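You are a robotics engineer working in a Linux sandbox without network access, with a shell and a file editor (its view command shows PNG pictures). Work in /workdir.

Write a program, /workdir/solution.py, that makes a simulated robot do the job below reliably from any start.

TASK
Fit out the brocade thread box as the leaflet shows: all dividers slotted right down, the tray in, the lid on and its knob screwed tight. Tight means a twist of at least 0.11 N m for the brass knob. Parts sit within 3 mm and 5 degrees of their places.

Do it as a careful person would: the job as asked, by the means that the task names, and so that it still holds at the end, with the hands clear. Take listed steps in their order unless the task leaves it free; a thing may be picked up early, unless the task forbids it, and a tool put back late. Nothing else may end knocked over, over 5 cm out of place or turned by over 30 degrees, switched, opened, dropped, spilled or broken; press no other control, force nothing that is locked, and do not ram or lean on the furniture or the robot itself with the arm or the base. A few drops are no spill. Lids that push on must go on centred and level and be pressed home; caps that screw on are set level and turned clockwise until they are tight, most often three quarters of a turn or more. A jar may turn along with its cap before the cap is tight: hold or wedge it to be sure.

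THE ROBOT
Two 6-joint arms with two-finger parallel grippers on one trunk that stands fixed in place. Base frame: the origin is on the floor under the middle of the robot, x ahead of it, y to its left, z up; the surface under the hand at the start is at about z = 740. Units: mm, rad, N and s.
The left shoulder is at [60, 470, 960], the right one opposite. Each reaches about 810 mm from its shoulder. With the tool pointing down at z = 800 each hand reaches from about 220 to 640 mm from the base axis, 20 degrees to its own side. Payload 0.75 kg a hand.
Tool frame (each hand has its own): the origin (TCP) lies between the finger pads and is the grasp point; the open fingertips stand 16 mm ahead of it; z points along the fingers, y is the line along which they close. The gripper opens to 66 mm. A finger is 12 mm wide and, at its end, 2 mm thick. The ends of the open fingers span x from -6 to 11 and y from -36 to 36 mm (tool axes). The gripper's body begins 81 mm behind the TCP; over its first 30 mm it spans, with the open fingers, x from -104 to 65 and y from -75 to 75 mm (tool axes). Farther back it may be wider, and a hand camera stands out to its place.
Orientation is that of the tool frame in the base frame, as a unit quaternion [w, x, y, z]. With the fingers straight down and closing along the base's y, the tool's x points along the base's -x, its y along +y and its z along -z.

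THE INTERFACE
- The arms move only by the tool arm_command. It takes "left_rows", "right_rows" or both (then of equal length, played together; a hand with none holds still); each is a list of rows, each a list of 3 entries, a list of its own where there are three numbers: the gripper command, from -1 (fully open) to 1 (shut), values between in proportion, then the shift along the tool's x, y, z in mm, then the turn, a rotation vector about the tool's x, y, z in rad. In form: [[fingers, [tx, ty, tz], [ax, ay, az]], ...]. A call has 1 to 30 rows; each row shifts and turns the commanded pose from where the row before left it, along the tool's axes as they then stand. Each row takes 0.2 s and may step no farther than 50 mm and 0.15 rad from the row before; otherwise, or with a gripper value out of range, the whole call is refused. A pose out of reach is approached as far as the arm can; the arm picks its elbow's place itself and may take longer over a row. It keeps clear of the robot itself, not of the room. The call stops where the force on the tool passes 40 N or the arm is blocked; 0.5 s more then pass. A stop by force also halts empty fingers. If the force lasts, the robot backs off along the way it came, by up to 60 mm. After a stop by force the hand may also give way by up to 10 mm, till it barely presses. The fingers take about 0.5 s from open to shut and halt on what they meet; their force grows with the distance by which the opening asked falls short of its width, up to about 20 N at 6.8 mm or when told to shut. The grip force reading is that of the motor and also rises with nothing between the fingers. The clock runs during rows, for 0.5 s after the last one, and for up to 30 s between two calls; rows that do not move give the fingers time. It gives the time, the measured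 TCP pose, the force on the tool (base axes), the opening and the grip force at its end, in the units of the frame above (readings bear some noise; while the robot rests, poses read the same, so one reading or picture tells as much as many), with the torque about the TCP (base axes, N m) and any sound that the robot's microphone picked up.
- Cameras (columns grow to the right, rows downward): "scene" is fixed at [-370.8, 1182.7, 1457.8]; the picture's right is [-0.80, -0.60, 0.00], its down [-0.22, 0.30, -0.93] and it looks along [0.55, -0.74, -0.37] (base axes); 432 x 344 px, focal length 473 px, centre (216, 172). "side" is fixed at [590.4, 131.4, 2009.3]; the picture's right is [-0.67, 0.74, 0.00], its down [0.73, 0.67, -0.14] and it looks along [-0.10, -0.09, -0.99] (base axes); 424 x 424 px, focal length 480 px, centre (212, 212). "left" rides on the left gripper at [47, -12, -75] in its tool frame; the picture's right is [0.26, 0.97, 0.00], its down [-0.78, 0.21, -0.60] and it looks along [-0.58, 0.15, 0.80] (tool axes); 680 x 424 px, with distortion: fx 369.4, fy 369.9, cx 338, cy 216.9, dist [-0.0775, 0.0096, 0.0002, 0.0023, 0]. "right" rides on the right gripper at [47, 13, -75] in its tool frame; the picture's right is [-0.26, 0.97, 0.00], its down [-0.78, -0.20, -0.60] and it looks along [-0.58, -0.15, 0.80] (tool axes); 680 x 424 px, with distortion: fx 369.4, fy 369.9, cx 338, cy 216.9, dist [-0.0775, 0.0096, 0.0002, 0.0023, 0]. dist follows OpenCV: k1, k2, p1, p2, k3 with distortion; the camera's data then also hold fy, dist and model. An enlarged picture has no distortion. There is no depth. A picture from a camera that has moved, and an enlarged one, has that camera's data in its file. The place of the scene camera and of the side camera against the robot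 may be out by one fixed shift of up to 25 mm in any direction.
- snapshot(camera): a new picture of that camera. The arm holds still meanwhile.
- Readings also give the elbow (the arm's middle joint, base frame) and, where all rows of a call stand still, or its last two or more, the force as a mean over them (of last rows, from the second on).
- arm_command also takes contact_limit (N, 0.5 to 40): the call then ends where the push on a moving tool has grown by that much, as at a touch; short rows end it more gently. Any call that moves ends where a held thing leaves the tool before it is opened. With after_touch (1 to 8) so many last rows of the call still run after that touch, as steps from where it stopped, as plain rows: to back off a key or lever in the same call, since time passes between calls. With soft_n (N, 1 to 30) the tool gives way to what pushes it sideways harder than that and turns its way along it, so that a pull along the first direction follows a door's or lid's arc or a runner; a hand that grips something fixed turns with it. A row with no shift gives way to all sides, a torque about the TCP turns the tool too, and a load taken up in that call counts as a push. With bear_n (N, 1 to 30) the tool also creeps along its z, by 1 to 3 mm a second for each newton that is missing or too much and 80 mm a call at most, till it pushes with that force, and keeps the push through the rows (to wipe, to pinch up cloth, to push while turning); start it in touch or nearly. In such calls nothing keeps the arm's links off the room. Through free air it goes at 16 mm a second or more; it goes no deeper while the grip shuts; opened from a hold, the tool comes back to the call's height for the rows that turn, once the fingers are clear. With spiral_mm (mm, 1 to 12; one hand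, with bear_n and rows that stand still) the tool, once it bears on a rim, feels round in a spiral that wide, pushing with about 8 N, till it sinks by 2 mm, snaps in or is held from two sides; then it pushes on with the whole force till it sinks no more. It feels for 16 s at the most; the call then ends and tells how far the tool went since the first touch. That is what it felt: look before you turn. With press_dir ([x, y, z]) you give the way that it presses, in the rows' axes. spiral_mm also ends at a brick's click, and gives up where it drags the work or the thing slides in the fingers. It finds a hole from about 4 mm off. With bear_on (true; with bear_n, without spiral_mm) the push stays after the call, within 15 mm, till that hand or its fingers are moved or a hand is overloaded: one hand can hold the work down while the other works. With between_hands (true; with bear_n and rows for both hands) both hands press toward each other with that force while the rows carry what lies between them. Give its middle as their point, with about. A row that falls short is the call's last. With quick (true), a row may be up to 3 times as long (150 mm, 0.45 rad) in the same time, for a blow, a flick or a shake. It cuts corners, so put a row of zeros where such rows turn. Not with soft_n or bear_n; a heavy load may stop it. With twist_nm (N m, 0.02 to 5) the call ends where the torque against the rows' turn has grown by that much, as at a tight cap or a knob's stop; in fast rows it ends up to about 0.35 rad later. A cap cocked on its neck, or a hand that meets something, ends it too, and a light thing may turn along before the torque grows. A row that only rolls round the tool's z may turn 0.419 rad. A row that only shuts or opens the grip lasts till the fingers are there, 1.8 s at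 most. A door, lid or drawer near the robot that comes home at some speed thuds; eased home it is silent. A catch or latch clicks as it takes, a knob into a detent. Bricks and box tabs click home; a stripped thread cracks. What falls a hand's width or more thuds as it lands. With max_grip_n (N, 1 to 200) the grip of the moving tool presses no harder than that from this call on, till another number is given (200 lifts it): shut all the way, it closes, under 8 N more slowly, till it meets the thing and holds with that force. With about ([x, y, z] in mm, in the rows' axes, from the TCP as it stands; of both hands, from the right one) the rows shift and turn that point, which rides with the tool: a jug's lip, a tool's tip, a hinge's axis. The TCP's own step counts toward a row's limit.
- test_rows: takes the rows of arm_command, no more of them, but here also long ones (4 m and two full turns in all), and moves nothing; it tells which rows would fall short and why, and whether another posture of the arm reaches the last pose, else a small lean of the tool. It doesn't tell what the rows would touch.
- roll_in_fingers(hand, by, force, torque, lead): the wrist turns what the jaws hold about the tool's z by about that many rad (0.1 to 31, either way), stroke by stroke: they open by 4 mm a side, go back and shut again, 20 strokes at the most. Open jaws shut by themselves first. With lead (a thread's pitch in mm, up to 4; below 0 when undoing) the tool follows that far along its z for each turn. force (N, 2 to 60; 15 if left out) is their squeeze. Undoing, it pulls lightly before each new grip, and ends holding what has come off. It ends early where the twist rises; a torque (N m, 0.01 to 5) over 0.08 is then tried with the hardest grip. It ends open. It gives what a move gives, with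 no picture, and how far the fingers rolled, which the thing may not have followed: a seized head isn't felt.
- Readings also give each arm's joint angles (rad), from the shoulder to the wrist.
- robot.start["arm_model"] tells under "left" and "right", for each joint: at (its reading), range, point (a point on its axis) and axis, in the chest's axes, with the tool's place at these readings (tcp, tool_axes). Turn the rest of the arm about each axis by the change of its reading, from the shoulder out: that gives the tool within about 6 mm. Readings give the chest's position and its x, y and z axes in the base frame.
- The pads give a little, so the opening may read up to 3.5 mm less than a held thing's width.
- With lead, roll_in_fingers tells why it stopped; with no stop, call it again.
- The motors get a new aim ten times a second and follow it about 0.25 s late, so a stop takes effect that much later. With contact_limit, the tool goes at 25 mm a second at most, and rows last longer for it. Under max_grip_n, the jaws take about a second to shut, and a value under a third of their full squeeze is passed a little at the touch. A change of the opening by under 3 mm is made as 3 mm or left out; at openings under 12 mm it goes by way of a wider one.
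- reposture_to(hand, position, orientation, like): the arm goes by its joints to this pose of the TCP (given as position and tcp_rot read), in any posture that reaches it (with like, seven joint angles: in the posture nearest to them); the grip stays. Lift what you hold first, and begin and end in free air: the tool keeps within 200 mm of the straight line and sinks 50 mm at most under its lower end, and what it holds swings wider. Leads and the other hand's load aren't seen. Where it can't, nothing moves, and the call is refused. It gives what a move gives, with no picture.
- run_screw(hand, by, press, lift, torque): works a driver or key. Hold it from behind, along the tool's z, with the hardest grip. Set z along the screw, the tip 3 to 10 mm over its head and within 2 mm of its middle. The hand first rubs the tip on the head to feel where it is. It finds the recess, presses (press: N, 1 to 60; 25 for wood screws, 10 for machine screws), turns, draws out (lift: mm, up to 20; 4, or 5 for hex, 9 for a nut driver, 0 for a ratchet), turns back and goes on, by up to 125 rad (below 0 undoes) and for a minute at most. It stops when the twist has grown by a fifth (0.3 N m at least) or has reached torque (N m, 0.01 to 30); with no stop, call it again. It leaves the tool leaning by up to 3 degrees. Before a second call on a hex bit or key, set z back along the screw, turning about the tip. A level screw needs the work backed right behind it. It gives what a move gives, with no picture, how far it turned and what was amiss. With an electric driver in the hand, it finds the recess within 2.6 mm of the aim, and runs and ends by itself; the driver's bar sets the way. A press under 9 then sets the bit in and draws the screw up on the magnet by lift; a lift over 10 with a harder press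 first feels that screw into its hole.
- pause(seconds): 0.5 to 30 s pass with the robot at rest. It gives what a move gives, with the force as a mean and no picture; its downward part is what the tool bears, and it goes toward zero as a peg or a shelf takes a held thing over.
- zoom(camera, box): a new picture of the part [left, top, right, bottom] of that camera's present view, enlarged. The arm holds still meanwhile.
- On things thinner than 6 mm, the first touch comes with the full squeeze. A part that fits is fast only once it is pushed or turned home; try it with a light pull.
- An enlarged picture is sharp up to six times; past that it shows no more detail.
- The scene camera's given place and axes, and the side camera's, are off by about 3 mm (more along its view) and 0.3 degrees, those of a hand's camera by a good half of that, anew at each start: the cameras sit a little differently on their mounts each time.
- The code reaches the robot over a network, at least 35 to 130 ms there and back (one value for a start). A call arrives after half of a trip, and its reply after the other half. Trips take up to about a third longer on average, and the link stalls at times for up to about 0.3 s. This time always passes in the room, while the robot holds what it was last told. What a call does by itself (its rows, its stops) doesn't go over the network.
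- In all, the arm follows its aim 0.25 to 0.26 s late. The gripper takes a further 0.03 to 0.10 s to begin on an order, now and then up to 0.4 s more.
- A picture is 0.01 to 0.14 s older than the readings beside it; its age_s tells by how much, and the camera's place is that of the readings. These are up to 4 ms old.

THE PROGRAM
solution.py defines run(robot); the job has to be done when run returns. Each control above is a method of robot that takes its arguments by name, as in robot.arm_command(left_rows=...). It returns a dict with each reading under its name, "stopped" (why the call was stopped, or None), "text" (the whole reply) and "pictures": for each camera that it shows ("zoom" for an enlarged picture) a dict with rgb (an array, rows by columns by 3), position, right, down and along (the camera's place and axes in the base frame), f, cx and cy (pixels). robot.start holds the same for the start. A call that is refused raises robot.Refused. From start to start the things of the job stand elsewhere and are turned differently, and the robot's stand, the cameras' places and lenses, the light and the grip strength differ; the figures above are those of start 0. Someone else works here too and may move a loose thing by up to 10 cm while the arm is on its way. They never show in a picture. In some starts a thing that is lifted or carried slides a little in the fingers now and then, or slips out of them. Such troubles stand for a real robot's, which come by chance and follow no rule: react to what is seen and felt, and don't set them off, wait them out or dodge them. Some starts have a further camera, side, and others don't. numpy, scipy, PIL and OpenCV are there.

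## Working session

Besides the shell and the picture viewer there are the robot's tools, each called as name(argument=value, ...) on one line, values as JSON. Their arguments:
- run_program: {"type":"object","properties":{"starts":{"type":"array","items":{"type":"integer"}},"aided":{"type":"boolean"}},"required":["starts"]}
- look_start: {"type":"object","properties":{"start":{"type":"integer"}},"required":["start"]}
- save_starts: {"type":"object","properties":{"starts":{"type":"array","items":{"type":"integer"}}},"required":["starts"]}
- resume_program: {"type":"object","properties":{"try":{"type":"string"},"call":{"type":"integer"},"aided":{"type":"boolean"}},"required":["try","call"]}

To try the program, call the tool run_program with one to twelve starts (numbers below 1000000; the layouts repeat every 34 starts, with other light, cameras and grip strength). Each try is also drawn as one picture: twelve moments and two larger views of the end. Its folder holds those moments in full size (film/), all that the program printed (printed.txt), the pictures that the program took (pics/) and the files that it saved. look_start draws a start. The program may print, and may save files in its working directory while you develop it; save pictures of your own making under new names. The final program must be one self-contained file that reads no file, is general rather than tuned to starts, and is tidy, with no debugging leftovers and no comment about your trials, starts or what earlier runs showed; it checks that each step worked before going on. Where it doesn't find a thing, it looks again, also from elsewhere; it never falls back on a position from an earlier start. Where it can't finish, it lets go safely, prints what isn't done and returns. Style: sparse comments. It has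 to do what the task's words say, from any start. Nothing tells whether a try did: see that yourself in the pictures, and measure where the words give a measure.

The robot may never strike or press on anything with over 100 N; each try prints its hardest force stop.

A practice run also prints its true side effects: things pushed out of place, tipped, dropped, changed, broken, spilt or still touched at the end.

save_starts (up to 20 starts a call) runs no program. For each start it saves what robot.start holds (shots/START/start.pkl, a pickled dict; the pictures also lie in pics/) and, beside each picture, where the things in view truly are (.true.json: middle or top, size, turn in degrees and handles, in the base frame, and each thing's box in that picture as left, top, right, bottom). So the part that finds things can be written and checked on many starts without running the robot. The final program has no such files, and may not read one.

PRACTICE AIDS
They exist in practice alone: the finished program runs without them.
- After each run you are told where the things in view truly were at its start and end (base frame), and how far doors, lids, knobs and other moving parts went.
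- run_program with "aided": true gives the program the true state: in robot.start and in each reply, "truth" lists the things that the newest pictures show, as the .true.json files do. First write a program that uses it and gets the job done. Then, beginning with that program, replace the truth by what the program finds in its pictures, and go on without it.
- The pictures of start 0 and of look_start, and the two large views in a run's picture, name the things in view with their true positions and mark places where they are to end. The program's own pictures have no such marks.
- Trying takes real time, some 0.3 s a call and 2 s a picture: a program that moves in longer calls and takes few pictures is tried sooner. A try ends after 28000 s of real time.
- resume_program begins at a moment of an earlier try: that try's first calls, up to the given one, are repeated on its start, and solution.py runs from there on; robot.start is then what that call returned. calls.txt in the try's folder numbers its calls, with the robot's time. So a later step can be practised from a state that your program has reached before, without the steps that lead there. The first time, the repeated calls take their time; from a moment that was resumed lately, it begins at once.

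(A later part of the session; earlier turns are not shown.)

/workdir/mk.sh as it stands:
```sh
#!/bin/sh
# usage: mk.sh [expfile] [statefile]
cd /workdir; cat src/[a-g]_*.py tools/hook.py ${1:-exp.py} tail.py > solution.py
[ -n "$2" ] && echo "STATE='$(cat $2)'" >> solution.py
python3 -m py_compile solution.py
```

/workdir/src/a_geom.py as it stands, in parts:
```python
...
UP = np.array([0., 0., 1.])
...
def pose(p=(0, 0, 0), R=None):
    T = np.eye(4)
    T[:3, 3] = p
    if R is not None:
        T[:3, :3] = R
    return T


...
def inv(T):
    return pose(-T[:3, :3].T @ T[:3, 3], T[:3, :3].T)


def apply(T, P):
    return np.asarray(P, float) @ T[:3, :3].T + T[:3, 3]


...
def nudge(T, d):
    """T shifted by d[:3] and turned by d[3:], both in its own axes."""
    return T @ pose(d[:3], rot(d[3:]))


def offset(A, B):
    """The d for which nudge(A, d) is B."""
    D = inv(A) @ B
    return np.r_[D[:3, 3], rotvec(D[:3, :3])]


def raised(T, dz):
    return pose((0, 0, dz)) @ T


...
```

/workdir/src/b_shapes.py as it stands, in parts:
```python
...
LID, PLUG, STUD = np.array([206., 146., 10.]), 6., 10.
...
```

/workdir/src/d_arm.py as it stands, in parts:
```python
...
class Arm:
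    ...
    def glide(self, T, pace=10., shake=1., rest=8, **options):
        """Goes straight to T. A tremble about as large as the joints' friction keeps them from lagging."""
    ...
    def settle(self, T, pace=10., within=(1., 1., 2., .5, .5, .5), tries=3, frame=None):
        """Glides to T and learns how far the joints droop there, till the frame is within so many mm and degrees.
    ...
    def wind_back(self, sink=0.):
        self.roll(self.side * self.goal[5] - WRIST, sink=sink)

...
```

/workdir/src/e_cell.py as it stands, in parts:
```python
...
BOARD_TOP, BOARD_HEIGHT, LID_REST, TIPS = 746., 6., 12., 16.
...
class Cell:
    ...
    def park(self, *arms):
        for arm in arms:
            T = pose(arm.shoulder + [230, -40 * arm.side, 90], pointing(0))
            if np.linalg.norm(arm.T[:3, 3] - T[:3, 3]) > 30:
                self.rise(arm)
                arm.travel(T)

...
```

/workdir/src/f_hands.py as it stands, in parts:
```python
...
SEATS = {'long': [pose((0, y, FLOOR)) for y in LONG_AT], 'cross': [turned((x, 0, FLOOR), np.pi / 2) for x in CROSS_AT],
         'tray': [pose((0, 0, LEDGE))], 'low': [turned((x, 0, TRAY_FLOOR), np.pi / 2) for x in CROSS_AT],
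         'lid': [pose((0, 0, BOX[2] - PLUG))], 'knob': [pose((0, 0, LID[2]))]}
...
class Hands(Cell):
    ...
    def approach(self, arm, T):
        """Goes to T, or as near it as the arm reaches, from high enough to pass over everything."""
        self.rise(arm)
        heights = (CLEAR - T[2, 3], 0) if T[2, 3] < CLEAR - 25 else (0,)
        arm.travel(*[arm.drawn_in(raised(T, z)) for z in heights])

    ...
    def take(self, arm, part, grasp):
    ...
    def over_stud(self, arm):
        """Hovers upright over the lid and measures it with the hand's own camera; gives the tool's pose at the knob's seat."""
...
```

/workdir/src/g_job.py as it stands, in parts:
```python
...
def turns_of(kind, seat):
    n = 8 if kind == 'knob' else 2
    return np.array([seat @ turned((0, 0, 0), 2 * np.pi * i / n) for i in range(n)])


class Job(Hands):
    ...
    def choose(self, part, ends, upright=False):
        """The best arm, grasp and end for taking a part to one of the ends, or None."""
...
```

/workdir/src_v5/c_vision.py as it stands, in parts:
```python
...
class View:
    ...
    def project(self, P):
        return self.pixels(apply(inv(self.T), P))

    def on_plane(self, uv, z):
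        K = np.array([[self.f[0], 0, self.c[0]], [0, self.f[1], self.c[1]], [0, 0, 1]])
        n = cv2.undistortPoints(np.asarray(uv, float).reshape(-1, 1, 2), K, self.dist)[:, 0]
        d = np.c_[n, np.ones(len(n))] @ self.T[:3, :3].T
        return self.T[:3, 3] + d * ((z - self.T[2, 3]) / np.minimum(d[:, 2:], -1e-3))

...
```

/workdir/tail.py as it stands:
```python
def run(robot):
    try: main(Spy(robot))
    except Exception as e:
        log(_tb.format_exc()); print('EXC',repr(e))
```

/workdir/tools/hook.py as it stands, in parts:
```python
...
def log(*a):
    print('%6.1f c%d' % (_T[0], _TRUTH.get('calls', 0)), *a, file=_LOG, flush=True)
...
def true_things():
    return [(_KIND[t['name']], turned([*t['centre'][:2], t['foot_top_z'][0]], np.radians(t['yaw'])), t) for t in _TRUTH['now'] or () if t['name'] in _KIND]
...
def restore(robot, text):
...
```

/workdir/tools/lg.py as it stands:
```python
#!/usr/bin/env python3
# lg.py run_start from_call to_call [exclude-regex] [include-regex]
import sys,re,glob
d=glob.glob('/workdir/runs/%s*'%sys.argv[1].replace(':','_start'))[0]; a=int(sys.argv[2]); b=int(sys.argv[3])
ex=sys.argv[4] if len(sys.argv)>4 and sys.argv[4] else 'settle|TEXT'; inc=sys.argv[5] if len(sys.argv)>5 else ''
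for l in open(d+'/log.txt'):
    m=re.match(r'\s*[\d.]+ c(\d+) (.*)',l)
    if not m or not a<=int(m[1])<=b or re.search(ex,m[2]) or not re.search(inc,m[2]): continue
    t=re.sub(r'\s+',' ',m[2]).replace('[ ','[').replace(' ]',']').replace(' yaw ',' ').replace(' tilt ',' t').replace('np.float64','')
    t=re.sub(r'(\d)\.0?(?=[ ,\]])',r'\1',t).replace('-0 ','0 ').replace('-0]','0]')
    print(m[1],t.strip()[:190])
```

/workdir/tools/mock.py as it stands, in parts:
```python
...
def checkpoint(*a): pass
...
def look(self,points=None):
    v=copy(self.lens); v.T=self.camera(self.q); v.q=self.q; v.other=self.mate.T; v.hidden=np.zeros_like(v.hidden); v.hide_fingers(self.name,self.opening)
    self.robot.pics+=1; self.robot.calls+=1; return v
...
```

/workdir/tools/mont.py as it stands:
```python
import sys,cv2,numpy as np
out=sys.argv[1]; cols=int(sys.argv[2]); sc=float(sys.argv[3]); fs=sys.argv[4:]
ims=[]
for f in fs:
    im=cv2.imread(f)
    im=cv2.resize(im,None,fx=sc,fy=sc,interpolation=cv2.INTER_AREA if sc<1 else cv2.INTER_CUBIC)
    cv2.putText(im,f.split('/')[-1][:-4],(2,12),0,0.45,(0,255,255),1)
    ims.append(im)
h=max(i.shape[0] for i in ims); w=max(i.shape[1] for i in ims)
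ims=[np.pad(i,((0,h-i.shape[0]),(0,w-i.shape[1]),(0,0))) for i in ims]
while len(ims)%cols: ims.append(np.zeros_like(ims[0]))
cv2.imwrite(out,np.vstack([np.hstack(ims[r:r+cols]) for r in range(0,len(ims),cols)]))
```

```bash
cd /workdir && cat tools/hook.py tools/dev.py; ls runs/038_start143 runs/038_start143/pics | head -60
```

```text
# ======== development hooks (never in the final program)
import pickle as _pk, time as _time, traceback as _tb
np.set_printoptions(precision=2, suppress=True, linewidth=200)
_LOG = open('log.txt', 'w'); _N = [0]; _TRUTH = {}; _T = [0.]
_KIND = {'low divider': 'low', 'cross divider': 'cross', 'long divider': 'long', 'lift-out tray': 'tray',
         'brocade thread box': 'box', 'brocade lid': 'lid', 'brass knob': 'knob'}
def log(*a):
    print('%6.1f c%d' % (_T[0], _TRUTH.get('calls', 0)), *a, file=_LOG, flush=True)
class Spy:
    def __init__(s, robot):
        s._r = robot; s.start = robot.start; s.Refused = robot.Refused; _TRUTH['now'] = robot.start.get('truth')
    def __getattr__(s, n):
        f = getattr(s._r, n)
        def call(**k):
            r = f(**k); _TRUTH['calls'] = _TRUTH.get('calls', 0) + 1; _TRUTH['reply'] = r
            _T[0] = r.get('t', _T[0])
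            if r.get('truth'): _TRUTH['now'] = r['truth']
            if r.get('pictures'): _TRUTH['pic'] = next(iter(r['pictures'].values()))
            if r.get('stopped'): log('STOPPED', n, r['stopped'])
            extra = [l for l in r['text'].split('\n') if not l.startswith(('t:', 'left', 'right', 'chest', 'arm_command stops so far', 'stops so far', 'stopped in')) and l.strip()]
            if extra and n not in ('snapshot', 'zoom'): log('TEXT', n, ' | '.join(extra)[:400])
            return r
        return call
def true_things():
    return [(_KIND[t['name']], turned([*t['centre'][:2], t['foot_top_z'][0]], np.radians(t['yaw'])), t) for t in _TRUTH['now'] or () if t['name'] in _KIND]
def show(T): return '%s yaw %.1f tilt %.1f' % (np.round(T[:3, 3], 1), np.degrees(yaw_of(T)), tilt_of(T))
def showd(d): return '%s %s' % (np.round(d[:3], 1), np.round(np.degrees(d[3:]), 1))
_view = Arm.view
def _v(self, reply):
    v = _view(self, reply); _N[0] += 1; v.n = _N[0]; v.canvas = v.rgb[:, :, ::-1].astype(np.uint8).copy()
    pic = dict(_TRUTH['pic']); pic['rgb'] = cv2.imencode('.png', np.asarray(pic['rgb']))[1]
    _pk.dump(dict(pic=pic, T=v.T, q=v.q, hand=self.name, opening=self.opening, truth=reply.get('truth')), open('v%03d.pkl' % v.n, 'wb'))
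    cv2.imwrite('v%03d.jpg' % v.n, v.canvas)
    return v
Arm.view = _v
_fit = fit
def fit(views, shape, T0, cov, others=(), tries=2):
    f = _fit(views, shape, T0, cov, others, tries); v = views[0]
    if hasattr(v, 'n'):
        kind = ([k for k in SHAPES if SHAPES[k] is shape] + ['?'])[0]
        tt = [(np.linalg.norm(T[:3, 3] - f.T[:3, 3]), t) for k, T, t in true_things() if k == kind]
        t = min(tt, key=lambda x: x[0])[1] if tt else None
        log('  fit v%03d %s %.2f/%d/%d' % (v.n, kind, f.score, f.count, f.shown), show(f.T), 'step', showd(offset(T0, f.T)),
            'true %s %s %s %s' % (t['centre'][:2], t['foot_top_z'][0], t['yaw'], t['tilt']) if t else '')
        for p in Edges(v, shape, f.T, others).uv:
            cv2.circle(v.canvas, tuple(np.rint(p * 16).astype(int)), 12, (0, 255, 255) if f.score > .5 else (0, 0, 255), -1, cv2.LINE_AA, 4)
        cv2.imwrite('v%03d.jpg' % v.n, v.canvas)
    return f
_cal = calibrate
def calibrate(arms, sightings, places):
    m = _cal(arms, sightings, places)
    if len(sightings) > 9:
        log('calib', [show(B) for B in places], m.round(1))
        for a in arms: log('  ', a.name, np.degrees(a.errors[:10]), a.errors[10:13], np.degrees(a.errors[13:]))
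    return m
_rows = Arm.rows; _JL = []
def _r(self, rows, **o):
    r = _rows(self, rows, **o)
    _JL.append((self.name, self.solve(self.aim, self.q), self.q, self.chain(self.q)[1], r[self.name + '_force'], r[self.name + '_ft_torque'], r['stopped'], len(rows)))
    _pk.dump(_JL, open('joints.pkl', 'wb'))
    return r
Arm.rows = _r

def checkpoint(c, name=''):
    import base64, zlib
    objs = c.arms + c.things + ([c.rest] if c.rest else [])
    def enc(v):
        if isinstance(v, (Thing, Arm)): return ('ref', [i for i, o in enumerate(objs) if o is v][0])
        if isinstance(v, list): return [enc(x) for x in v]
        if isinstance(v, tuple): return ('tuple', [enc(x) for x in v])
        if isinstance(v, View): return ('view', {k: x for k, x in v.__dict__.items() if k in ('h', 'w', 'f', 'c', 'dist', 'T')})
        return v
    dump = [{k: enc(v) for k, v in o.__dict__.items() if k not in ('robot', 'shape')} for o in objs + [c]]
    n = _TRUTH.get('calls', 0)
    open('state%04d.b64' % n, 'w').write(base64.b64encode(zlib.compress(_pk.dumps((dump, n, _N[0])))).decode())
    log('CHECKPOINT', n, name)
def restore(robot, text):
    import base64, zlib
    dump, n, v = _pk.loads(zlib.decompress(base64.b64decode(text)))
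    _TRUTH['calls'] = n; _N[0] = v
    objs = [Arm.__new__(Arm), Arm.__new__(Arm)] + [Thing(d['kind']) for d in dump[2:-1]] + [Job(robot) if 0 else Job.__new__(Job)]
    def dec(v):
        if isinstance(v, list): return [dec(x) for x in v]
        if isinstance(v, tuple) and len(v) == 2 and isinstance(v[0], str):
            if v[0] == 'ref': return objs[v[1]]
            if v[0] == 'tuple': return tuple(dec(v[1]))
            w = View.__new__(View); w.__dict__.update(v[1]); return w
        return v
    for o, d in zip(objs, dump): o.__dict__.update({k: dec(v) for k, v in d.items()})
    for o in objs[:2] + objs[-1:]: o.robot = robot
    return objs[-1]
import sys,glob,pickle,os,time,json
sys.path.append("/workdir")
for f in sorted(glob.glob('/workdir/src/[a-g]_*.py')): exec(compile(open(f).read(),f,'exec'))
np.set_printoptions(precision=2,suppress=True,linewidth=200)
def draw(view,items,sc=1):
    im=cv2.resize(view.rgb[:,:,::-1].astype(np.uint8),None,fx=sc,fy=sc,interpolation=cv2.INTER_CUBIC)
    for it in items:
        e=Edges(view,it[0],it[1],it[3] if len(it)>3 else ())
        for p in e.uv: cv2.circle(im,tuple(np.rint(((p+.5)*sc-.5)*16).astype(int)),14,it[2],-1,cv2.LINE_AA,4)
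    return im
def sheet(ims,cols,out='/tmp/m.png',sc=1):
    ims=[cv2.resize(i,None,fx=sc,fy=sc,interpolation=cv2.INTER_AREA) if sc!=1 else i for i in ims]
    h=max(i.shape[0] for i in ims); w=max(i.shape[1] for i in ims)
    ims=[np.pad(i,((0,h-i.shape[0]),(0,w-i.shape[1]),(0,0))) for i in ims]
    while len(ims)%cols: ims.append(np.zeros_like(ims[0]))
    cv2.imwrite(out,np.vstack([np.hstack(ims[r:r+cols]) for r in range(0,len(ims),cols)]))
def camcov(view,T,mm,deg):
    # covariance of T (own axes) from a camera that is off by mm and deg
    M=inv(T)@view.T; p=M[:3,3]; A=np.eye(6); A[:3,3:]=np.cross(p,np.eye(3)).T
    return A@spread(mm,deg)@A.T
def residuals(view,shape,T,others=(),gate=2.5):
    e=Edges(view,shape,T,others); strength,slope=e.profiles(7); top,frac=peaks(slope); where=np.arange(-7,8)+frac
    merit=top*strength*np.exp(-.5*(where/gate)**2); k=merit.argmax(1); r=np.arange(len(k))
    return e,where[r,k],merit[r,k]
def geomfit(items,make,params,iters=4):
    # items: [view,T,others]; make(dict)->shape with same point count
    names=list(params); n=len(names)
    for it in range(iters):
        S=make(params); dP=[]
        for k in names:
            q=dict(params); q[k]+=1e-3; dP.append((make(q).points-S.points)*1e3)
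        H=np.eye(n)*.05; b=np.zeros(n); keep=[]; rs=[]
        for v,T,o in items:
            e,m,w=residuals(v,S,T,o,2.5 if it<2 else 1.3)
            idx=[np.abs(S.points-p).sum(1).argmin() for p in e.points]
            G=np.stack([(e.J[:,:3]*d[idx]).sum(1) for d in dP],1); w=w*e.weights
            A=(e.J.T*w)@e.J+np.linalg.inv(spread(5,2)); C=(e.J.T*w)@G; Ai=np.linalg.inv(A); g=e.J.T@(w*m)
            H+=(G.T*w)@G-C.T@Ai@C; b+=G.T@(w*m)-C.T@Ai@g; keep.append((Ai,C,g)); rs.append(np.sqrt((w*m*m).sum()/w.sum()))
        x=np.linalg.solve(H,b)
        for i,(Ai,C,g) in enumerate(keep): items[i][1]=nudge(items[i][1],Ai@(g-C@x))
        for k,d in zip(names,x): params[k]+=d
        print({k:round(float(v),2) for k,v in params.items()},'rms',np.mean(rs).round(2))
    print('sd',np.sqrt(np.diag(np.linalg.inv(H))))
def loadv(f):
    d=pickle.load(open(f,'rb')); p=dict(d['pic']); p['rgb']=cv2.imdecode(p['rgb'],1); v=View(p); v.read_T=v.T; v.T=d['T']; v.q=d['q']; v.hand=d['hand']; v.truth=d['truth']; v.hide_fingers(d['hand'],d['opening']); return v
KIND={'low divider':'low','cross divider':'cross','long divider':'long','lift-out tray':'tray','brocade thread box':'box','brocade lid':'lid','brass knob':'knob'}
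def Tof(t): return turned([*t['centre'][:2],t['foot_top_z'][0]],np.radians(t['yaw']))
runs/038_start143:
calls.txt
film
film.png
joints.pkl
log.txt
pics
printed.txt
solution.py
state0090.b64
state0142.b64
state0174.b64
v001.jpg
v001.pkl
v002.jpg
v002.pkl
v003.jpg
v003.pkl
v004.jpg
v004.pkl
v005.jpg
v005.pkl
v006.jpg
v006.pkl
v007.jpg
v007.pkl
v008.jpg
v008.pkl
v009.jpg
v009.pkl
v010.jpg
v010.pkl
v011.jpg
v011.pkl
v012.jpg
v012.pkl
v013.jpg
v013.pkl
v014.jpg
v014.pkl
v015.jpg
v015.pkl
v016.jpg
v016.pkl
v017.jpg
v017.pkl
v018.jpg
v018.pkl
v019.jpg
v019.pkl
v020.jpg
v020.pkl
v021.jpg
v021.pkl
v022.jpg
v022.pkl
v023.jpg
v023.pkl
v024.jpg
v024.pkl
```

```bash
cd /workdir && for s in 140 141 142 144 145 146 147; do echo == $s; grep -E "TEXT.*(spiral|felt|first touch)" runs/038_start$s/log.txt | cut -c1-330 | tail -1; done; python3 tools/lg.py 038:141 507 548 'zzz' | cut -c1-200;  python3 tools/lg.py 038:142 540 570 'zzz' | cut -c1-200
```

```text
== 140
1080.1 c527 TEXT arm_command the right tool went since the first touch: [-0.7, -5.3, -0.6]
== 141
1117.4 c537 TEXT arm_command the left tool went since the first touch: [-1.0, -0.2, -6.2]
== 142
1160.3 c567 TEXT arm_command the left tool went since the first touch: [0.8, -2.2, -10.0]
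== 144
1297.2 c620 TEXT arm_command the right tool went since the first touch: [-1.5, -5.4, -0.6]
== 145
1084.2 c526 TEXT arm_command the left tool went since the first touch: [0.2, -1.1, -4.2]
== 146
1085.9 c525 TEXT arm_command the left tool went since the first touch: [-5.6, 0.1, -3.7]
== 147
1151.8 c544 TEXT arm_command the left tool went since the first touch: [-4.5, 2.5, -6.7]
507 fit v096 box 0.90/58/62 [380.2 67.9 745.3] 83.9 t0.4 step [-0.4 0.3 1.4] [0.1 -0.1 0] true [380, 69] 746 -95 0
507 fit v096 lid 0.51/58/135 [376.4 69.4 817] 85.3 t2.9 step [1.5 3.7 -0.2] [-2.2 -1.3 1.3] true [380, 70] 818 -95 0
507 LID? [1.8 4.9] [380.2 68.1 743.9] 83.9 t0 [379.9 67.5 745.3] 83.9 t0.0
507 CHECKPOINT 507 knob
507 ===== knob left cost 1 lean 0
511 fit v097 knob 0.91/34/34 [363.6 253.9 744.9] 0.3 t0 step [-2.9 -1 0] [0 0 0.4] true [360, 256] 746 -16 0
514 fit v098 knob 0.78/30/34 [363.4 254.3 744] 0.3 t0 step [-0.2 0.4 -0.8] [0 0 0] true [360, 256] 746 -16 0
516 settle 0 [1 -1.9 2.4] [-0.6 -0.3 0] [-1.8 0.2 -1.3]
517 settle 1 [1.1 -1.7 0.7] [-0.3 -0.2 0.2] [0.4 -0.6 0.2]
518 settle 2 [0.6 0.3 1] [0 -0.2 0.2] [-0.2 0.2 -0.7]
519 settle 0 [-0.1 -1.2 -0.4] [-0.2 0.1 0.1] [1.1 -0.8 -1.3]
519 at grasp [-0.8 -0.9 0.4] [0.2 -0.1 -0.1]
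520 shut 25.2 [1.5 -0.6 -1]
521 lift 25.2 [-0.5 0 -0.3] [-0.1 0 0] [-0.7 0.5 -0.6]
523 fit v099 knob 0.48/20/34 [363.2 255.2 765.2] 0.1 t0.1 step [0 -0.2 -0.3] [0 0 0] true [360, 257] 766 -16 0
527 settle 0 [-0.3 2.6 -3.5] [0.6 -0.1 0.1] [-1.1 0.3 -0.6]
528 settle 1 [-0.1 0.3 -2.6] [0.3 0.3 -0.2] [1.5 -2.3 -0.9]
529 fit v100 lid 0.44/11/27 [380.7 68.6 816.8] 83.9 t0 step [0.9 -0.6 0.3] [0 0 -0.1] true [380, 70] 818 -95 0
530 settle 0 [-0.5 0.7 1.4] [0 -0.1 -0.1] [1.8 -1.1 -0.8]
531 fit v101 lid 0.41/15/35 [380.8 67.8 817.1] 83.9 t0 step [0.1 -0.7 0.5] [0 0 -0.1] true [380, 70] 818 -95 0
533 fit v102 knob 0.51/23/34 [380.2 66.6 932.1] 151.8 t0.6 step [0.1 0 0] [0 0 0] true [380, 68] 934 135 0
534 settle 0 [1.2 0.1 -0.2] [0 0.1 -0.1] [0.9 -1 -0.3]
535 settle 1 [0.6 0.1 0.4] [0 -0.1 0.2] [1.6 -0.9 0.2]
536 knob at [0.7 -0.2 8.6] [-0.4 0.6 0.6] 25.2
537 STOPPED arm_command stopped in row 8 (left hand): it sank and bears again, or is held from two sides; the commanded pose is now the measured one
537 TEXT arm_command the left tool went since the first touch: [-1, -0.2, -6.2]
537 knob at [1.4 -2.8 1.7] [-0.6 1.9 4.4] 24.8
540 settle 0 [-1.4 0 6.8] [-0.5 0.3 -0.2] [-0.6 -0.7 -0.5]
541 settle 1 [0.9 0.4 0.4] [0.1 0 0] [-0.8 1.4 -1.2]
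542 fit v103 lid 0.46/13/28 [380.2 69.1 817.1] 84 t0.1 step [1.2 0.7 0.1] [0 0 0.1] true [380, 71] 818 -95 0
543 settle 0 [0.2 -0.7 -0.1] [0.2 0 0.2] [0.4 -0.9 -1.2]
544 fit v104 lid 0.42/17/37 [380.5 67.9 817.2] 84 t0.1 step [0 0.3 0.1] [0 0 0.1] true [380, 71] 818 -95 0
545 settle 0 [-0.2 1 0.8] [0.1 0 -0.1] [-0.5 0.7 -0.2]
546 settle 0 [-0.6 -0.3 1.1] [-0.1 0 0] [-1.2 0.1 -0.2]
547 LOST the knob did not start on its stud
540 fit v101 box 0.70/54/62 [386.3 25.4 743.5] 72.5 t0.4 step [-2.4 0.9 -1.4] [-0.1 0 -0.7] true [377, 25] 746 -108 0
540 fit v101 lid 0.65/84/140 [384.7 26 816.2] 72.8 t0.2 step [0.5 1.4 0.7] [0.3 0.5 0.3] true [376, 26] 818 -108 0
540 LID? [0.8 1.9] [387.5 27.1 744.9] 73.2 t0 [385.9 25.1 743.5] 72.5 t0.0
540 CHECKPOINT 540 knob
540 ===== knob left cost 1.4 lean 0
544 fit v102 knob 0.72/26/34 [538.9 447.6 746.1] 46.2 t0 step [-6.6 5.1 1.2] [0 0 1.2] true [531, 447] 746 157 0
547 fit v103 knob 0.65/24/34 [538 448.3 747.2] 46.2 t0 step [-0.6 1.7 2.4] [0 0 0] true [531, 447] 746 157 0
549 settle 0 [2.9 -1.6 5.5] [-0.6 -0.7 0.1] [-0.2 0.6 -0.2]
550 settle 1 [1.3 -0.1 0.9] [-0.3 -0.3 0] [1.1 0.5 -1.4]
551 settle 2 [1.5 0.2 2.3] [0 -0.3 -0.2] [2.3 0 0.1]
552 settle 0 [-0.5 1 -0.7] [-0.1 0.3 0] [1.4 0.3 -0.1]
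552 at grasp [0.4 1 0.7] [0.1 0.3 0]
553 shut 25 [-1.6 -0.5 -0.1]
554 lift 25 [0.1 -0.1 0] [-0.1 0 -0.3] [2 -0.2 0.4]
556 fit v104 knob 0.32/12/34 [538.8 449.3 768.5] 46.5 t0.4 step [0.4 0.8 3.2] [0 0 0] true [531, 447] 767 158 0
560 settle 0 [-3.3 0.9 -8.2] [1 0.1 -0.1] [-2.2 3.3 -1.1]
561 settle 1 [0.3 -0.3 0.3] [0.3 0.1 -0.1] [-1.9 4.7 -2.2]
562 fit v105 lid 0.55/20/35 [387.8 27.1 817.1] 72.9 t0 step [1.3 -0.7 0.9] [0 0 0] true [376, 26] 818 -108 0
564 fit v106 knob 0.42/18/34 [387.1 25.9 896] 154.7 t0.4 step [-0.5 1.1 4.3] [0 0 0] true [376, 26] 896 -94 0
565 settle 0 [-0.2 0 -1.3] [0.2 0 0] [-2.1 2.7 -1.9]
566 knob at [1 -0.5 9.9] [-3 3.2 1.1] 24.8
567 STOPPED arm_command stopped in row 8 (left hand): it sank and bears again, or is held from two sides; the commanded pose is now the measured one
567 TEXT arm_command the left tool went since the first touch: [0.8, -2.2, -10]
567 knob at [2.5 -3.8 -1.2] [0.7 -2.2 3.5] 23.0
570 settle 0 [1.9 -2.8 11.9] [-1.3 0.3 -0.1] [0.4 -0.6 -0.2]
```

```bash
cd /workdir && rm -f /tmp/m.png; python3 tools/mont.py /tmp/m.png 3 0.8 runs/038_start141/v099.jpg runs/038_start141/v100.jpg runs/038_start141/v101.jpg runs/038_start141/v102.jpg runs/038_start141/v103.jpg runs/038_start141/v104.jpg runs/038_start142/v104.jpg runs/038_start142/v105.jpg runs/038_start142/v106.jpg
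```

```text
(no output)
```

View /tmp/m.png

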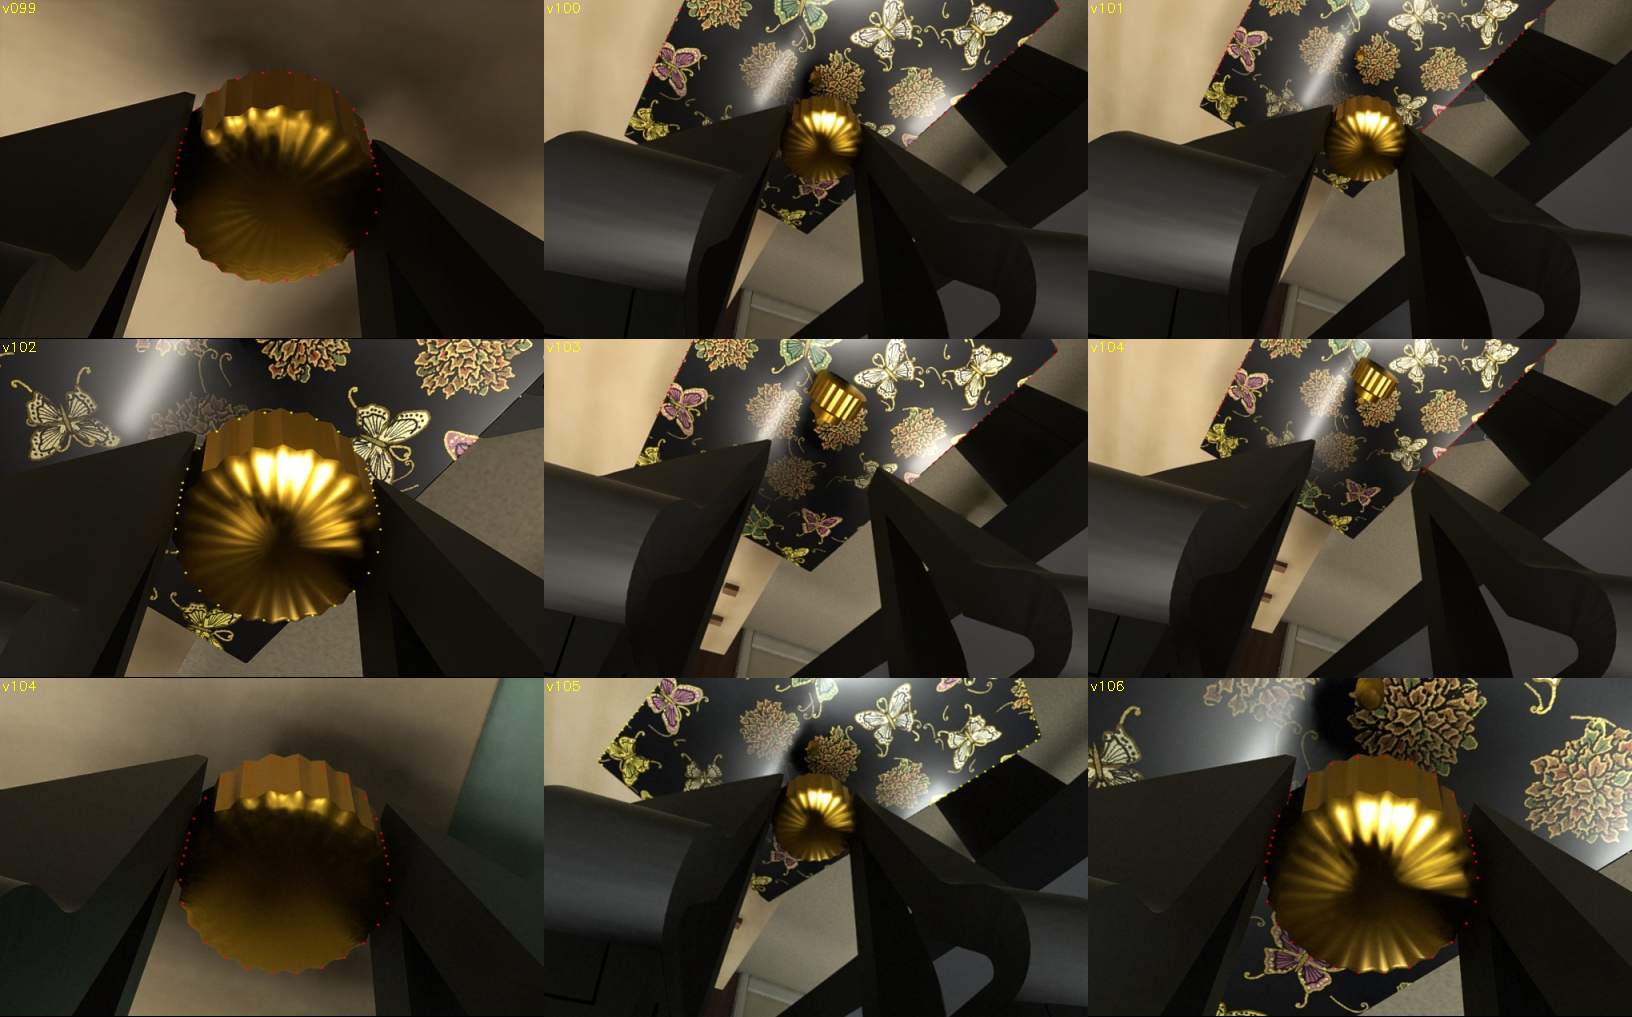

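```bash
cd /workdir && for d in runs/033_* runs/038_* runs/032_*; do echo == $d; awk '/===== knob/{f=1} f' $d/log.txt | grep -E "fit v[0-9]+ (knob|lid)|knob at|at grasp" | head -9 | sed -E 's/^ *[0-9.]+ c//; s/ +/ /g; s/\[ /[/g; s/ yaw//; s/tilt /t/' | cut -c1-130 | grep -v "at grasp" | tail -n +2 | head -6; done 2>/dev/null | head -90
```

```text
== runs/033_start102
== runs/033_start103
115 fit v032 knob 0.79/30/30 [384. -124.4 746.5] 6.4 t0.1 step [-0.2 1.1 2. ] [-0. -0. 0.] true [384.0, -121.0] 746.0 139.0 0
124 fit v033 knob 0.48/17/34 [387.6 -128.3 759. ] 6.3 t0.2 step [0.9 -2.3 -0.3] [-0. -0. 0.] true [385.0, -121.0] 761.0 139.0 0
== runs/033_start104
113 fit v031 knob 0.64/25/34 [357.5 -10.1 747.7] 8.4 t0.0 step [-0.7 0.9 2.6] [-0. 0. -0.] true [359.0, -14.0] 746.0 29.0 0
122 fit v032 knob 0.40/15/34 [357.6 -9. 764.9] 8.2 t0.4 step [0.2 -0.2 2. ] [0.1 -0. 0. ] true [359.0, -13.0] 764.0 30.0 0
== runs/033_start109
499 fit v102 knob 0.58/27/34 [269.9 -155.6 744. ] 1.5 t0.0 step [-0.5 0.3 0.6] [-0. 0. 0.] true [275.0, -155.0] 746.0 -25.0 0
508 fit v103 knob 0.48/21/34 [269.9 -157.8 764.6] 1.8 t0.3 step [-0.2 0.3 0.4] [-0. 0. 0.] true [275.0, -157.0] 766.0 -25.0 0
524 fit v104 knob 0.00/0/0 [308. 76. 743.4] 0.0 t0.0 step [0. 0. 0.] [0. 0. 0.] true [363.0, -59.0] 824.0 -95.0 90
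524 fit v104 knob 0.00/0/0 [404. 40. 743.4] 0.0 t0.0 step [0. 0. 0.] [0. 0. 0.] true [363.0, -59.0] 824.0 -95.0 90
524 fit v104 knob 0.00/0/0 [268. -8. 743.4] 0.0 t0.0 step [0. 0. 0.] [0. 0. 0.] true [363.0, -59.0] 824.0 -95.0 90
524 fit v104 knob 0.51/14/24 [299.5 274.4 741. ] 0.2 t0.3 step [-4.5 -1.6 -2.5] [-0.2 0.2 0.2] true [363.0, -59.0] 824.0 -95.0 90
== runs/033_start116
113 fit v031 knob 0.60/19/25 [416.7 -105.8 746.3] 9.1 t0.1 step [0.6 -0.2 2.6] [-0.1 -0.1 0. ] true [410.0, -103.0] 746.0 -8.0 0
122 fit v032 knob 0.12/7/34 [418.5 -103. 757.2] 9.1 t0.6 step [0.4 1. -0.1] [0. -0. 0.] true [410.0, -100.0] 746.0 -6.0 0
== runs/033_start131
== runs/038_start140
505 fit v096 knob 0.64/28/34 [309.9 -133.4 745.8] 5.1 t0.0 step [-0.7 -0.7 1.4] [-0. 0. 0.] true [308.0, -135.0] 746.0 -18.0 0
516 fit v097 knob 0.42/21/34 [309.8 -132.1 768.6] 4.8 t0.4 step [-0.8 -0.8 2. ] [0.1 -0. 0. ] true [308.0, -133.0] 768.0 -19.0 0
521 fit v098 lid 0.81/31/36 [334.5 22. 816.4] 83.9 t0.0 step [0.3 0.1 -0.4] [-0. 0. -0.1] true [333.0, 22.0] 818.0 -96.0 0
523 fit v099 knob 0.44/20/34 [336.5 20.9 896.5] 145.2 t0.6 step [-0. -0.2 0.4] [0.1 -0. -0. ] true [335.0, 20.0] 897.0 122.0 0
526 knob at [0.2 0.3 8.1] [-1.2 0.2 3.5] 24.5
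527 knob at [-0.4 -4.6 7.3] [1.7 7.7 4.5] 24.4
== runs/038_start141
113 fit v031 knob 0.68/30/34 [387.3 23.9 743.7] 5.3 t0.0 step [0.3 0. -1.4] [-0. 0. -0.] true [387.0, 25.0] 746.0 -11.0 0
122 fit v032 knob 0.47/21/34 [386.7 25.1 765.7] 5.2 t0.3 step [-0.4 0.2 -0.5] [-0. -0. -0.] true [387.0, 26.0] 767.0 -11.0 0
== runs/038_start142
114 fit v032 knob 0.74/31/34 [343.2 20.6 745.9] 4.8 t0.0 step [0.2 -0.6 0.9] [-0. 0. 0.] true [333.0, 18.0] 746.0 118.0 0
123 fit v033 knob 0.41/15/34 [342.6 21.2 762.6] 4.6 t0.5 step [0.9 -0.6 0.5] [0. -0. 0.] true [332.0, 19.0] 763.0 116.0 1
== runs/038_start143
== runs/038_start144
172 fit v050 knob 0.69/28/34 [315.2 -115. 745.5] 7.8 t0.0 step [-0.1 0.5 -0.1] [0. 0. 0.] true [319.0, -113.0] 746.0 166.0 0
180 fit v051 knob 0.46/20/34 [315.1 -114.6 764.7] 7.9 t0.2 step [0. 0.5 0.3] [0.1 -0.1 0. ] true [319.0, -113.0] 765.0 166.0 0
== runs/038_start145
97 fit v030 knob 0.67/29/34 [320.8 -45.8 745.1] 0.5 t0.0 step [0.1 -0.1 -0.6] [0. -0. -0.] true [322.0, -47.0] 746.0 -151.0 0
105 fit v031 knob 0.43/19/34 [320. -43.7 762.3] 0.7 t0.6 step [0.1 0.7 0.4] [-0. -0.1 0. ] true [321.0, -45.0] 762.0 -151.0 1
== runs/038_start146
97 fit v030 knob 0.79/33/34 [311.5 -62.8 745.5] -0.2 t0.0 step [-0.9 1.3 2. ] [-0. 0. -0.] true [314.0, -63.0] 746.0 37.0 0
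106 fit v031 knob 0.44/16/34 [311.9 -60.4 760.6] -0.2 t0.6 step [0.4 0.2 1.3] [-0. -0. 0.] true [314.0, -60.0] 762.0 38.0 1
== runs/038_start147
97 fit v030 knob 0.82/33/34 [330.4 -14. 744.8] 0.4 t0.0 step [0.2 -0.7 -0.4] [-0. 0. 0.] true [334.0, -16.0] 746.0 -25.0 0
108 fit v031 knob 0.51/23/34 [329. -10.2 763.1] 0.5 t0.6 step [-0.3 0.3 0.2] [-0. -0. -0.] true [333.0, -13.0] 764.0 -25.0 1
== runs/032_start34
== runs/032_start36
== runs/032_start41
== runs/032_start47
== runs/032_start51
== runs/032_start53
== runs/032_start63
```

```bash
cd /workdir && cp -r src src_v6 && cat > exp8.py <<'EOF'
def tug(self, arm):
    before = arm.look()
    z0 = arm.T[2, 3]
    arm.glide(raised(arm.T, 6), 1.5)
    after = arm.look()
    a, b = (v.smooth.mean(2).astype(np.uint8) for v in (before, after))
    mask = 1 - cv2.dilate(before.hidden, np.ones((25, 25), np.uint8))
    cv2.circle(mask, tuple(int(v) for v in before.project(apply(self.knob.T, 12 * UP))), 90, 0, -1)
    uv = cv2.goodFeaturesToTrack(a, 200, .05, 8, mask=mask)[:, 0]
    P = before.on_plane(uv, apply(self.lid.T, LID[2] * UP)[2])
    moved, ok, _ = cv2.calcOpticalFlowPyrLK(a, b, uv, None)
    ok = (ok[:, 0] > 0) & (np.abs(apply(inv(self.lid.T), P)[:, :2]) < LID[:2] / 2 - 5).all(1)
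    due = (after.project(P) - uv)[ok]
    share = ((moved - uv)[ok] * due).sum(1) / (due * due).sum(1)
    log('tug', ok.sum(), 'lift %.1f' % (arm.T[2, 3] - z0), 'due %.1f' % np.median(np.linalg.norm(due, axis=1)), np.percentile(share, [10, 50, 90]), arm.force)
    return np.median(share) < .5
def rel():
    t = {k: x for k, T, x in true_things()}
    if 'knob' in t and 'lid' in t: return np.array(t['knob']['centre']) - t['lid']['centre'], t['knob']['tilt'], t['lid']['centre'], t['lid']['tilt']
def main(robot):
    self = restore(robot, STATE)
    knob, lid = self.knob, self.lid
    seats = turns_of('knob', SEATS['knob'][0])
    arm, grasp, i = self.choose(knob, lid.T @ seats, True); seat = seats[i]
    self.park(arm.mate); self.take(arm, knob, grasp)
    self.approach(arm, lid.T @ raised(seat, 65) @ inv(knob.rel))
    arm.wind_back()
    checkpoint(self, 'hover')
    T = self.over_stud(arm)
    T = pose(apply(T, (0, 0, TIPS)) - apply(T, knob.rel[:3, 3])) @ T
    for d in OFFS:
        U = nudge(T, [d[0], d[1], 0, 0, 0, 0])
        arm.settle(raised(U, STUD + 4), 6, (.5, .5, 1.5, .5, .5, 2), 5)
        arm.look()
        log('OVER', d, np.round(offset(T, arm.T)[:3], 1), arm.force, rel())
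        arm.glide(raised(U, 1), 1.5)
        arm.look()
        log('DOWN', d, np.round(offset(T, arm.T)[:3], 1), arm.force, arm.opening, rel())
        got = tug(self, arm)
        log('UP', rel())
        if got: break
OFFS = [(4, 0), (0, 4), (-4, 0), (0, -4), (3, 0), (0, 3), (-3, 0), (0, -3), (2, 0), (0, 2), (-2, 0), (0, -2), (0, 0)]
EOF
./mk.sh exp8.py runs/038_start141/state0507.b64
```

```text
(no output)
```

resume_program(try="038_start141", call=507, aided=true)

```text
start 141: the program ran to its end; ended at 1332 s after 145 calls; force stops 0; side effects: tbox knob is still touched; picture: runs/039_start141/film.png
truly, at the start (base frame, mm): low divider middle [465.0, 300.0, 757.0], turned -90.0 degrees; cross divider middle [505.0, 300.0, 766.0], turned -90.0 degrees; low divider middle [545.0, 300.0, 757.0], turned -90.0 degrees; cross divider middle [585.0, 300.0, 766.0], turned -90.0 degrees; long divider middle [625.0, 300.0, 766.0], turned -90.0 degrees; low divider middle [665.0, 300.0, 757.0], turned -90.0 degrees; cross divider middle [705.0, 300.0, 766.0], turned -90.0 degrees; long divider middle [745.0, 300.0, 766.0], turned -90.0 degrees; lift-out tray middle [515.0, -220.0, 759.0], turned -87.0 degrees; brocade lid middle [695.0, -220.0, 768.0], turned -92.0 degrees; brass knob middle [466.0, -52.0, 755.0], turned -17.0 degrees; brocade thread box middle [625.0, 40.0, 785.0], turned -90.0 degrees; cartonnage board middle [605.0, 40.0, 749.0], turned -90.0 degrees
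truly, at the end (base frame, mm): low divider middle [375.0, 24.0, 804.0], turned 174.0 degrees; cross divider middle [376.0, 22.0, 770.0], turned -6.0 degrees; low divider middle [380.0, 70.0, 805.0], turned -6.0 degrees; cross divider middle [380.0, 69.0, 770.0], turned -6.0 degrees; long divider middle [359.0, 72.0, 770.0], turned -95.0 degrees; low divider middle [385.0, 117.0, 804.0], turned -5.0 degrees; cross divider middle [384.0, 117.0, 770.0], turned -6.0 degrees; long divider middle [402.0, 67.0, 770.0], turned -95.0 degrees; lift-out tray middle [380.0, 70.0, 803.0], turned -96.0 degrees; brocade lid middle [379.0, 71.0, 828.0], turned -95.0 degrees; brass knob middle [382.0, 67.0, 853.0], turned 126.0 degrees; brocade thread box middle [380.0, 70.0, 785.0], turned -95.0 degrees; cartonnage board middle [513.0, 132.0, 749.0], turned -84.0 degrees
```

```bash
cd /workdir && python3 tools/lg.py 039:141 0 900 'settle' 'OVER|DOWN|UP|tug|CHECK|Trace|Error|fit' | sed 's/array//g' | cut -c1-170
```

```text
511 fit v097 knob 0.91/34/34 [363.6 254.1 744.7] 0.2 t0 step [-2.9 -0.8 -0.1] [0 0 0.4] true [360, 256] 746 -16 0
514 fit v098 knob 0.75/32/34 [363.3 254.3 744] 0.2 t0 step [-0.3 0.1 -0.9] [0 0 0] true [360, 256] 746 -16 0
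522 fit v099 knob 0.49/21/34 [361 255.6 763.8] 0.3 t0.2 step [-0.3 0 -0.1] [0 0 0] true [358, 257] 765 -16 0
525 CHECKPOINT 525 hover
528 fit v100 lid 0.45/12/28 [380.8 68.7 816.8] 83.9 t0 step [1 -0.7 0.2] [0 0 0] true [380, 70] 818 -95 0
530 fit v101 lid 0.43/17/36 [380.9 67.8 817] 83.9 t0 step [0.1 -0.8 0.4] [0 0 0] true [380, 70] 818 -95 0
534 OVER (4, 0) [5.1 0.7 -13.4] [1.7 -1.4 -0.5] (([2, -6, 23]), 1, [380, 70, 828], 0)
536 DOWN (4, 0) [6.5 -0.1 -6] [2.1 -2.3 0.7] 25.2 (([3, -7, 18]), 12, [380, 70, 828], 0)
539 tug 188 lift 5.8 due 8.1 [0.93 0.98 1.13] [1.5 -1.8 -0.7]
539 UP (([3, -9, 24]), 14, [380, 71, 828], 0)
543 OVER (0, 4) [1.3 4 -14.2] [2.1 0.3 -0.3] (([-2, -4, 26]), 15, [380, 71, 828], 0)
545 DOWN (0, 4) [3 5.2 -5.6] [-3.4 3.1 -1] 24.8 (([-2, -7, 18]), 19, [379, 71, 828], 0)
548 tug 189 lift 5.9 due 8.9 [0.94 1.01 1.21] [0.4 0.4 0]
548 UP (([-2, -7, 24]), 18, [379, 71, 828], 0)
554 OVER (-4, 0) [-2.5 -0.2 -14.3] [-0.7 0.2 -0.4] (([1, 1, 27]), 19, [379, 71, 828], 0)
556 DOWN (-4, 0) [-1.2 -0.3 -6.8] [-1.5 2.6 0] 24.8 (([2, -1, 20]), 18, [379, 71, 828], 0)
559 tug 191 lift 5.3 due 7.7 [0.94 0.98 1.08] [1.1 -1.8 0]
559 UP (([2, -2, 25]), 18, [379, 71, 828], 0)
565 OVER (0, -4) [0.8 -4.9 -14.7] [1.3 -1.1 -0.2] (([7, -1, 28]), 19, [379, 71, 828], 0)
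567 DOWN (0, -4) [1.7 -4.5 -4.9] [-0.4 0.2 0.6] 24.8 (([7, -2, 19]), 18, [379, 71, 828], 0)
570 tug 189 lift 6 due 9.3 [0.99 1.01 1.06] [-0.7 2.9 -0.7]
570 UP (([6, -3, 25]), 17, [379, 71, 828], 0)
573 OVER (3, 0) [3.7 0.4 -14.1] [-1.9 1.3 -1] (([3, -5, 28]), 18, [379, 71, 828], 0)
575 DOWN (3, 0) [4.7 -0.6 -3.9] [2.1 -1.8 -0.8] 24.8 (([4, -7, 18]), 22, [379, 71, 828], 0)
578 tug 185 lift 7.8 due 12.4 [0.97 1 1.03] [0 -0.5 0.3]
578 UP (([5, -7, 26]), 21, [379, 71, 828], 0)
581 OVER (0, 3) [0.2 3.4 -12.6] [1.6 -1 -0.9] (([-1, -3, 27]), 22, [379, 71, 828], 0)
583 DOWN (0, 3) [1.7 1.8 -2.7] [1.8 -1.8 2.2] 24.5 (([1, -4, 17]), 22, [379, 71, 828], 0)
586 tug 189 lift 6.2 due 10.3 [0.97 1 1.08] [1.8 -2.5 0.5]
586 UP (([0, -6, 23]), 22, [379, 71, 828], 0)
592 OVER (-3, 0) [-1.9 -0.8 -13.5] [1.8 -2.1 -0.4] (([2, 0, 28]), 22, [379, 71, 828], 0)
594 DOWN (-3, 0) [-1.2 1.2 -5.1] [-1.8 2.2 -1] 24.5 (([0, -1, 20]), 22, [379, 71, 828], 0)
597 tug 191 lift 5.7 due 9.9 [0.91 1 1.23] [0.4 -0.6 -1]
597 UP (([0, -2, 26]), 22, [379, 71, 828], 0)
600 OVER (0, -3) [1.1 -2.7 -15.1] [-0.1 0.5 -0.9] (([5, -2, 30]), 22, [379, 71, 828], 0)
602 DOWN (0, -3) [2.8 -3.6 -3] [0.1 -0.6 -0.1] 24.5 (([6, -4, 18]), 22, [379, 71, 828], 0)
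605 tug 187 lift 5.7 due 9 [0.93 0.97 1.09] [-1.6 2.6 -0.8]
605 UP (([6, -5, 24]), 22, [379, 71, 828], 0)
611 OVER (2, 0) [1.9 -0.7 -13.5] [-1.3 0.5 -0.8] (([3, -4, 29]), 23, [379, 71, 828], 0)
613 DOWN (2, 0) [3.8 0.2 -2.5] [0.2 0.6 -0.6] 24.5 (([3, -5, 18]), 23, [379, 71, 828], 0)
616 tug 190 lift 6.6 due 9.8 [0.96 1.03 1.15] [-0.6 0 -0.7]
616 UP (([3, -7, 25]), 23, [379, 71, 828], 0)
622 OVER (0, 2) [0.8 3.1 -10.2] [1.1 -2.6 0.2] (([-1, -4, 26]), 23, [379, 71, 828], 0)
624 DOWN (0, 2) [1.4 1.5 -1.9] [0.4 -1.2 -1.1] 24.5 (([1, -4, 17]), 23, [379, 71, 828], 0)
627 tug 191 lift 5.9 due 9.1 [0.87 1 1.05] [-1.5 0.6 -0.8]
627 UP (([1, -5, 23]), 23, [379, 71, 828], 0)
630 OVER (-2, 0) [-1.4 0 -13.9] [-1.9 3.1 -1] (([2, -1, 29]), 23, [379, 71, 828], 0)
632 DOWN (-2, 0) [-0.7 -0.5 -4] [-1.7 3 -0.2] 24.5 (([2, -1, 20]), 23, [379, 71, 828], 0)
635 tug 190 lift 4.9 due 7.5 [0.88 0.95 0.99] [1.4 -1.4 -0.9]
635 UP (([2, -3, 25]), 23, [379, 71, 828], 0)
637 OVER (0, -2) [1.3 -1.9 -13.8] [0.8 -0.6 -0.8] (([4, -3, 30]), 23, [379, 71, 828], 0)
639 DOWN (0, -2) [2.5 -1.5 -3] [-1 1.8 0] 24.5 (([4, -4, 19]), 23, [379, 71, 828], 0)
642 tug 189 lift 5.4 due 8.3 [0.96 1.02 1.08] [1.1 -2.4 -0.7]
642 UP (([4, -6, 24]), 23, [379, 71, 828], 0)
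647 OVER (0, 0) [0.9 0.4 -14.7] [-2.7 2.3 -1.2] (([2, -3, 31]), 23, [379, 71, 828], 0)
649 DOWN (0, 0) [1.1 0.5 -3.2] [0.5 0.3 -0.2] 24.5 (([2, -3, 19]), 23, [379, 71, 828], 0)
652 tug 191 lift 6.1 due 9.7 [0.89 0.96 1.11] [-1.9 1 -1.9]
652 UP (([3, -4, 25]), 23, [379, 71, 828], 0)
```

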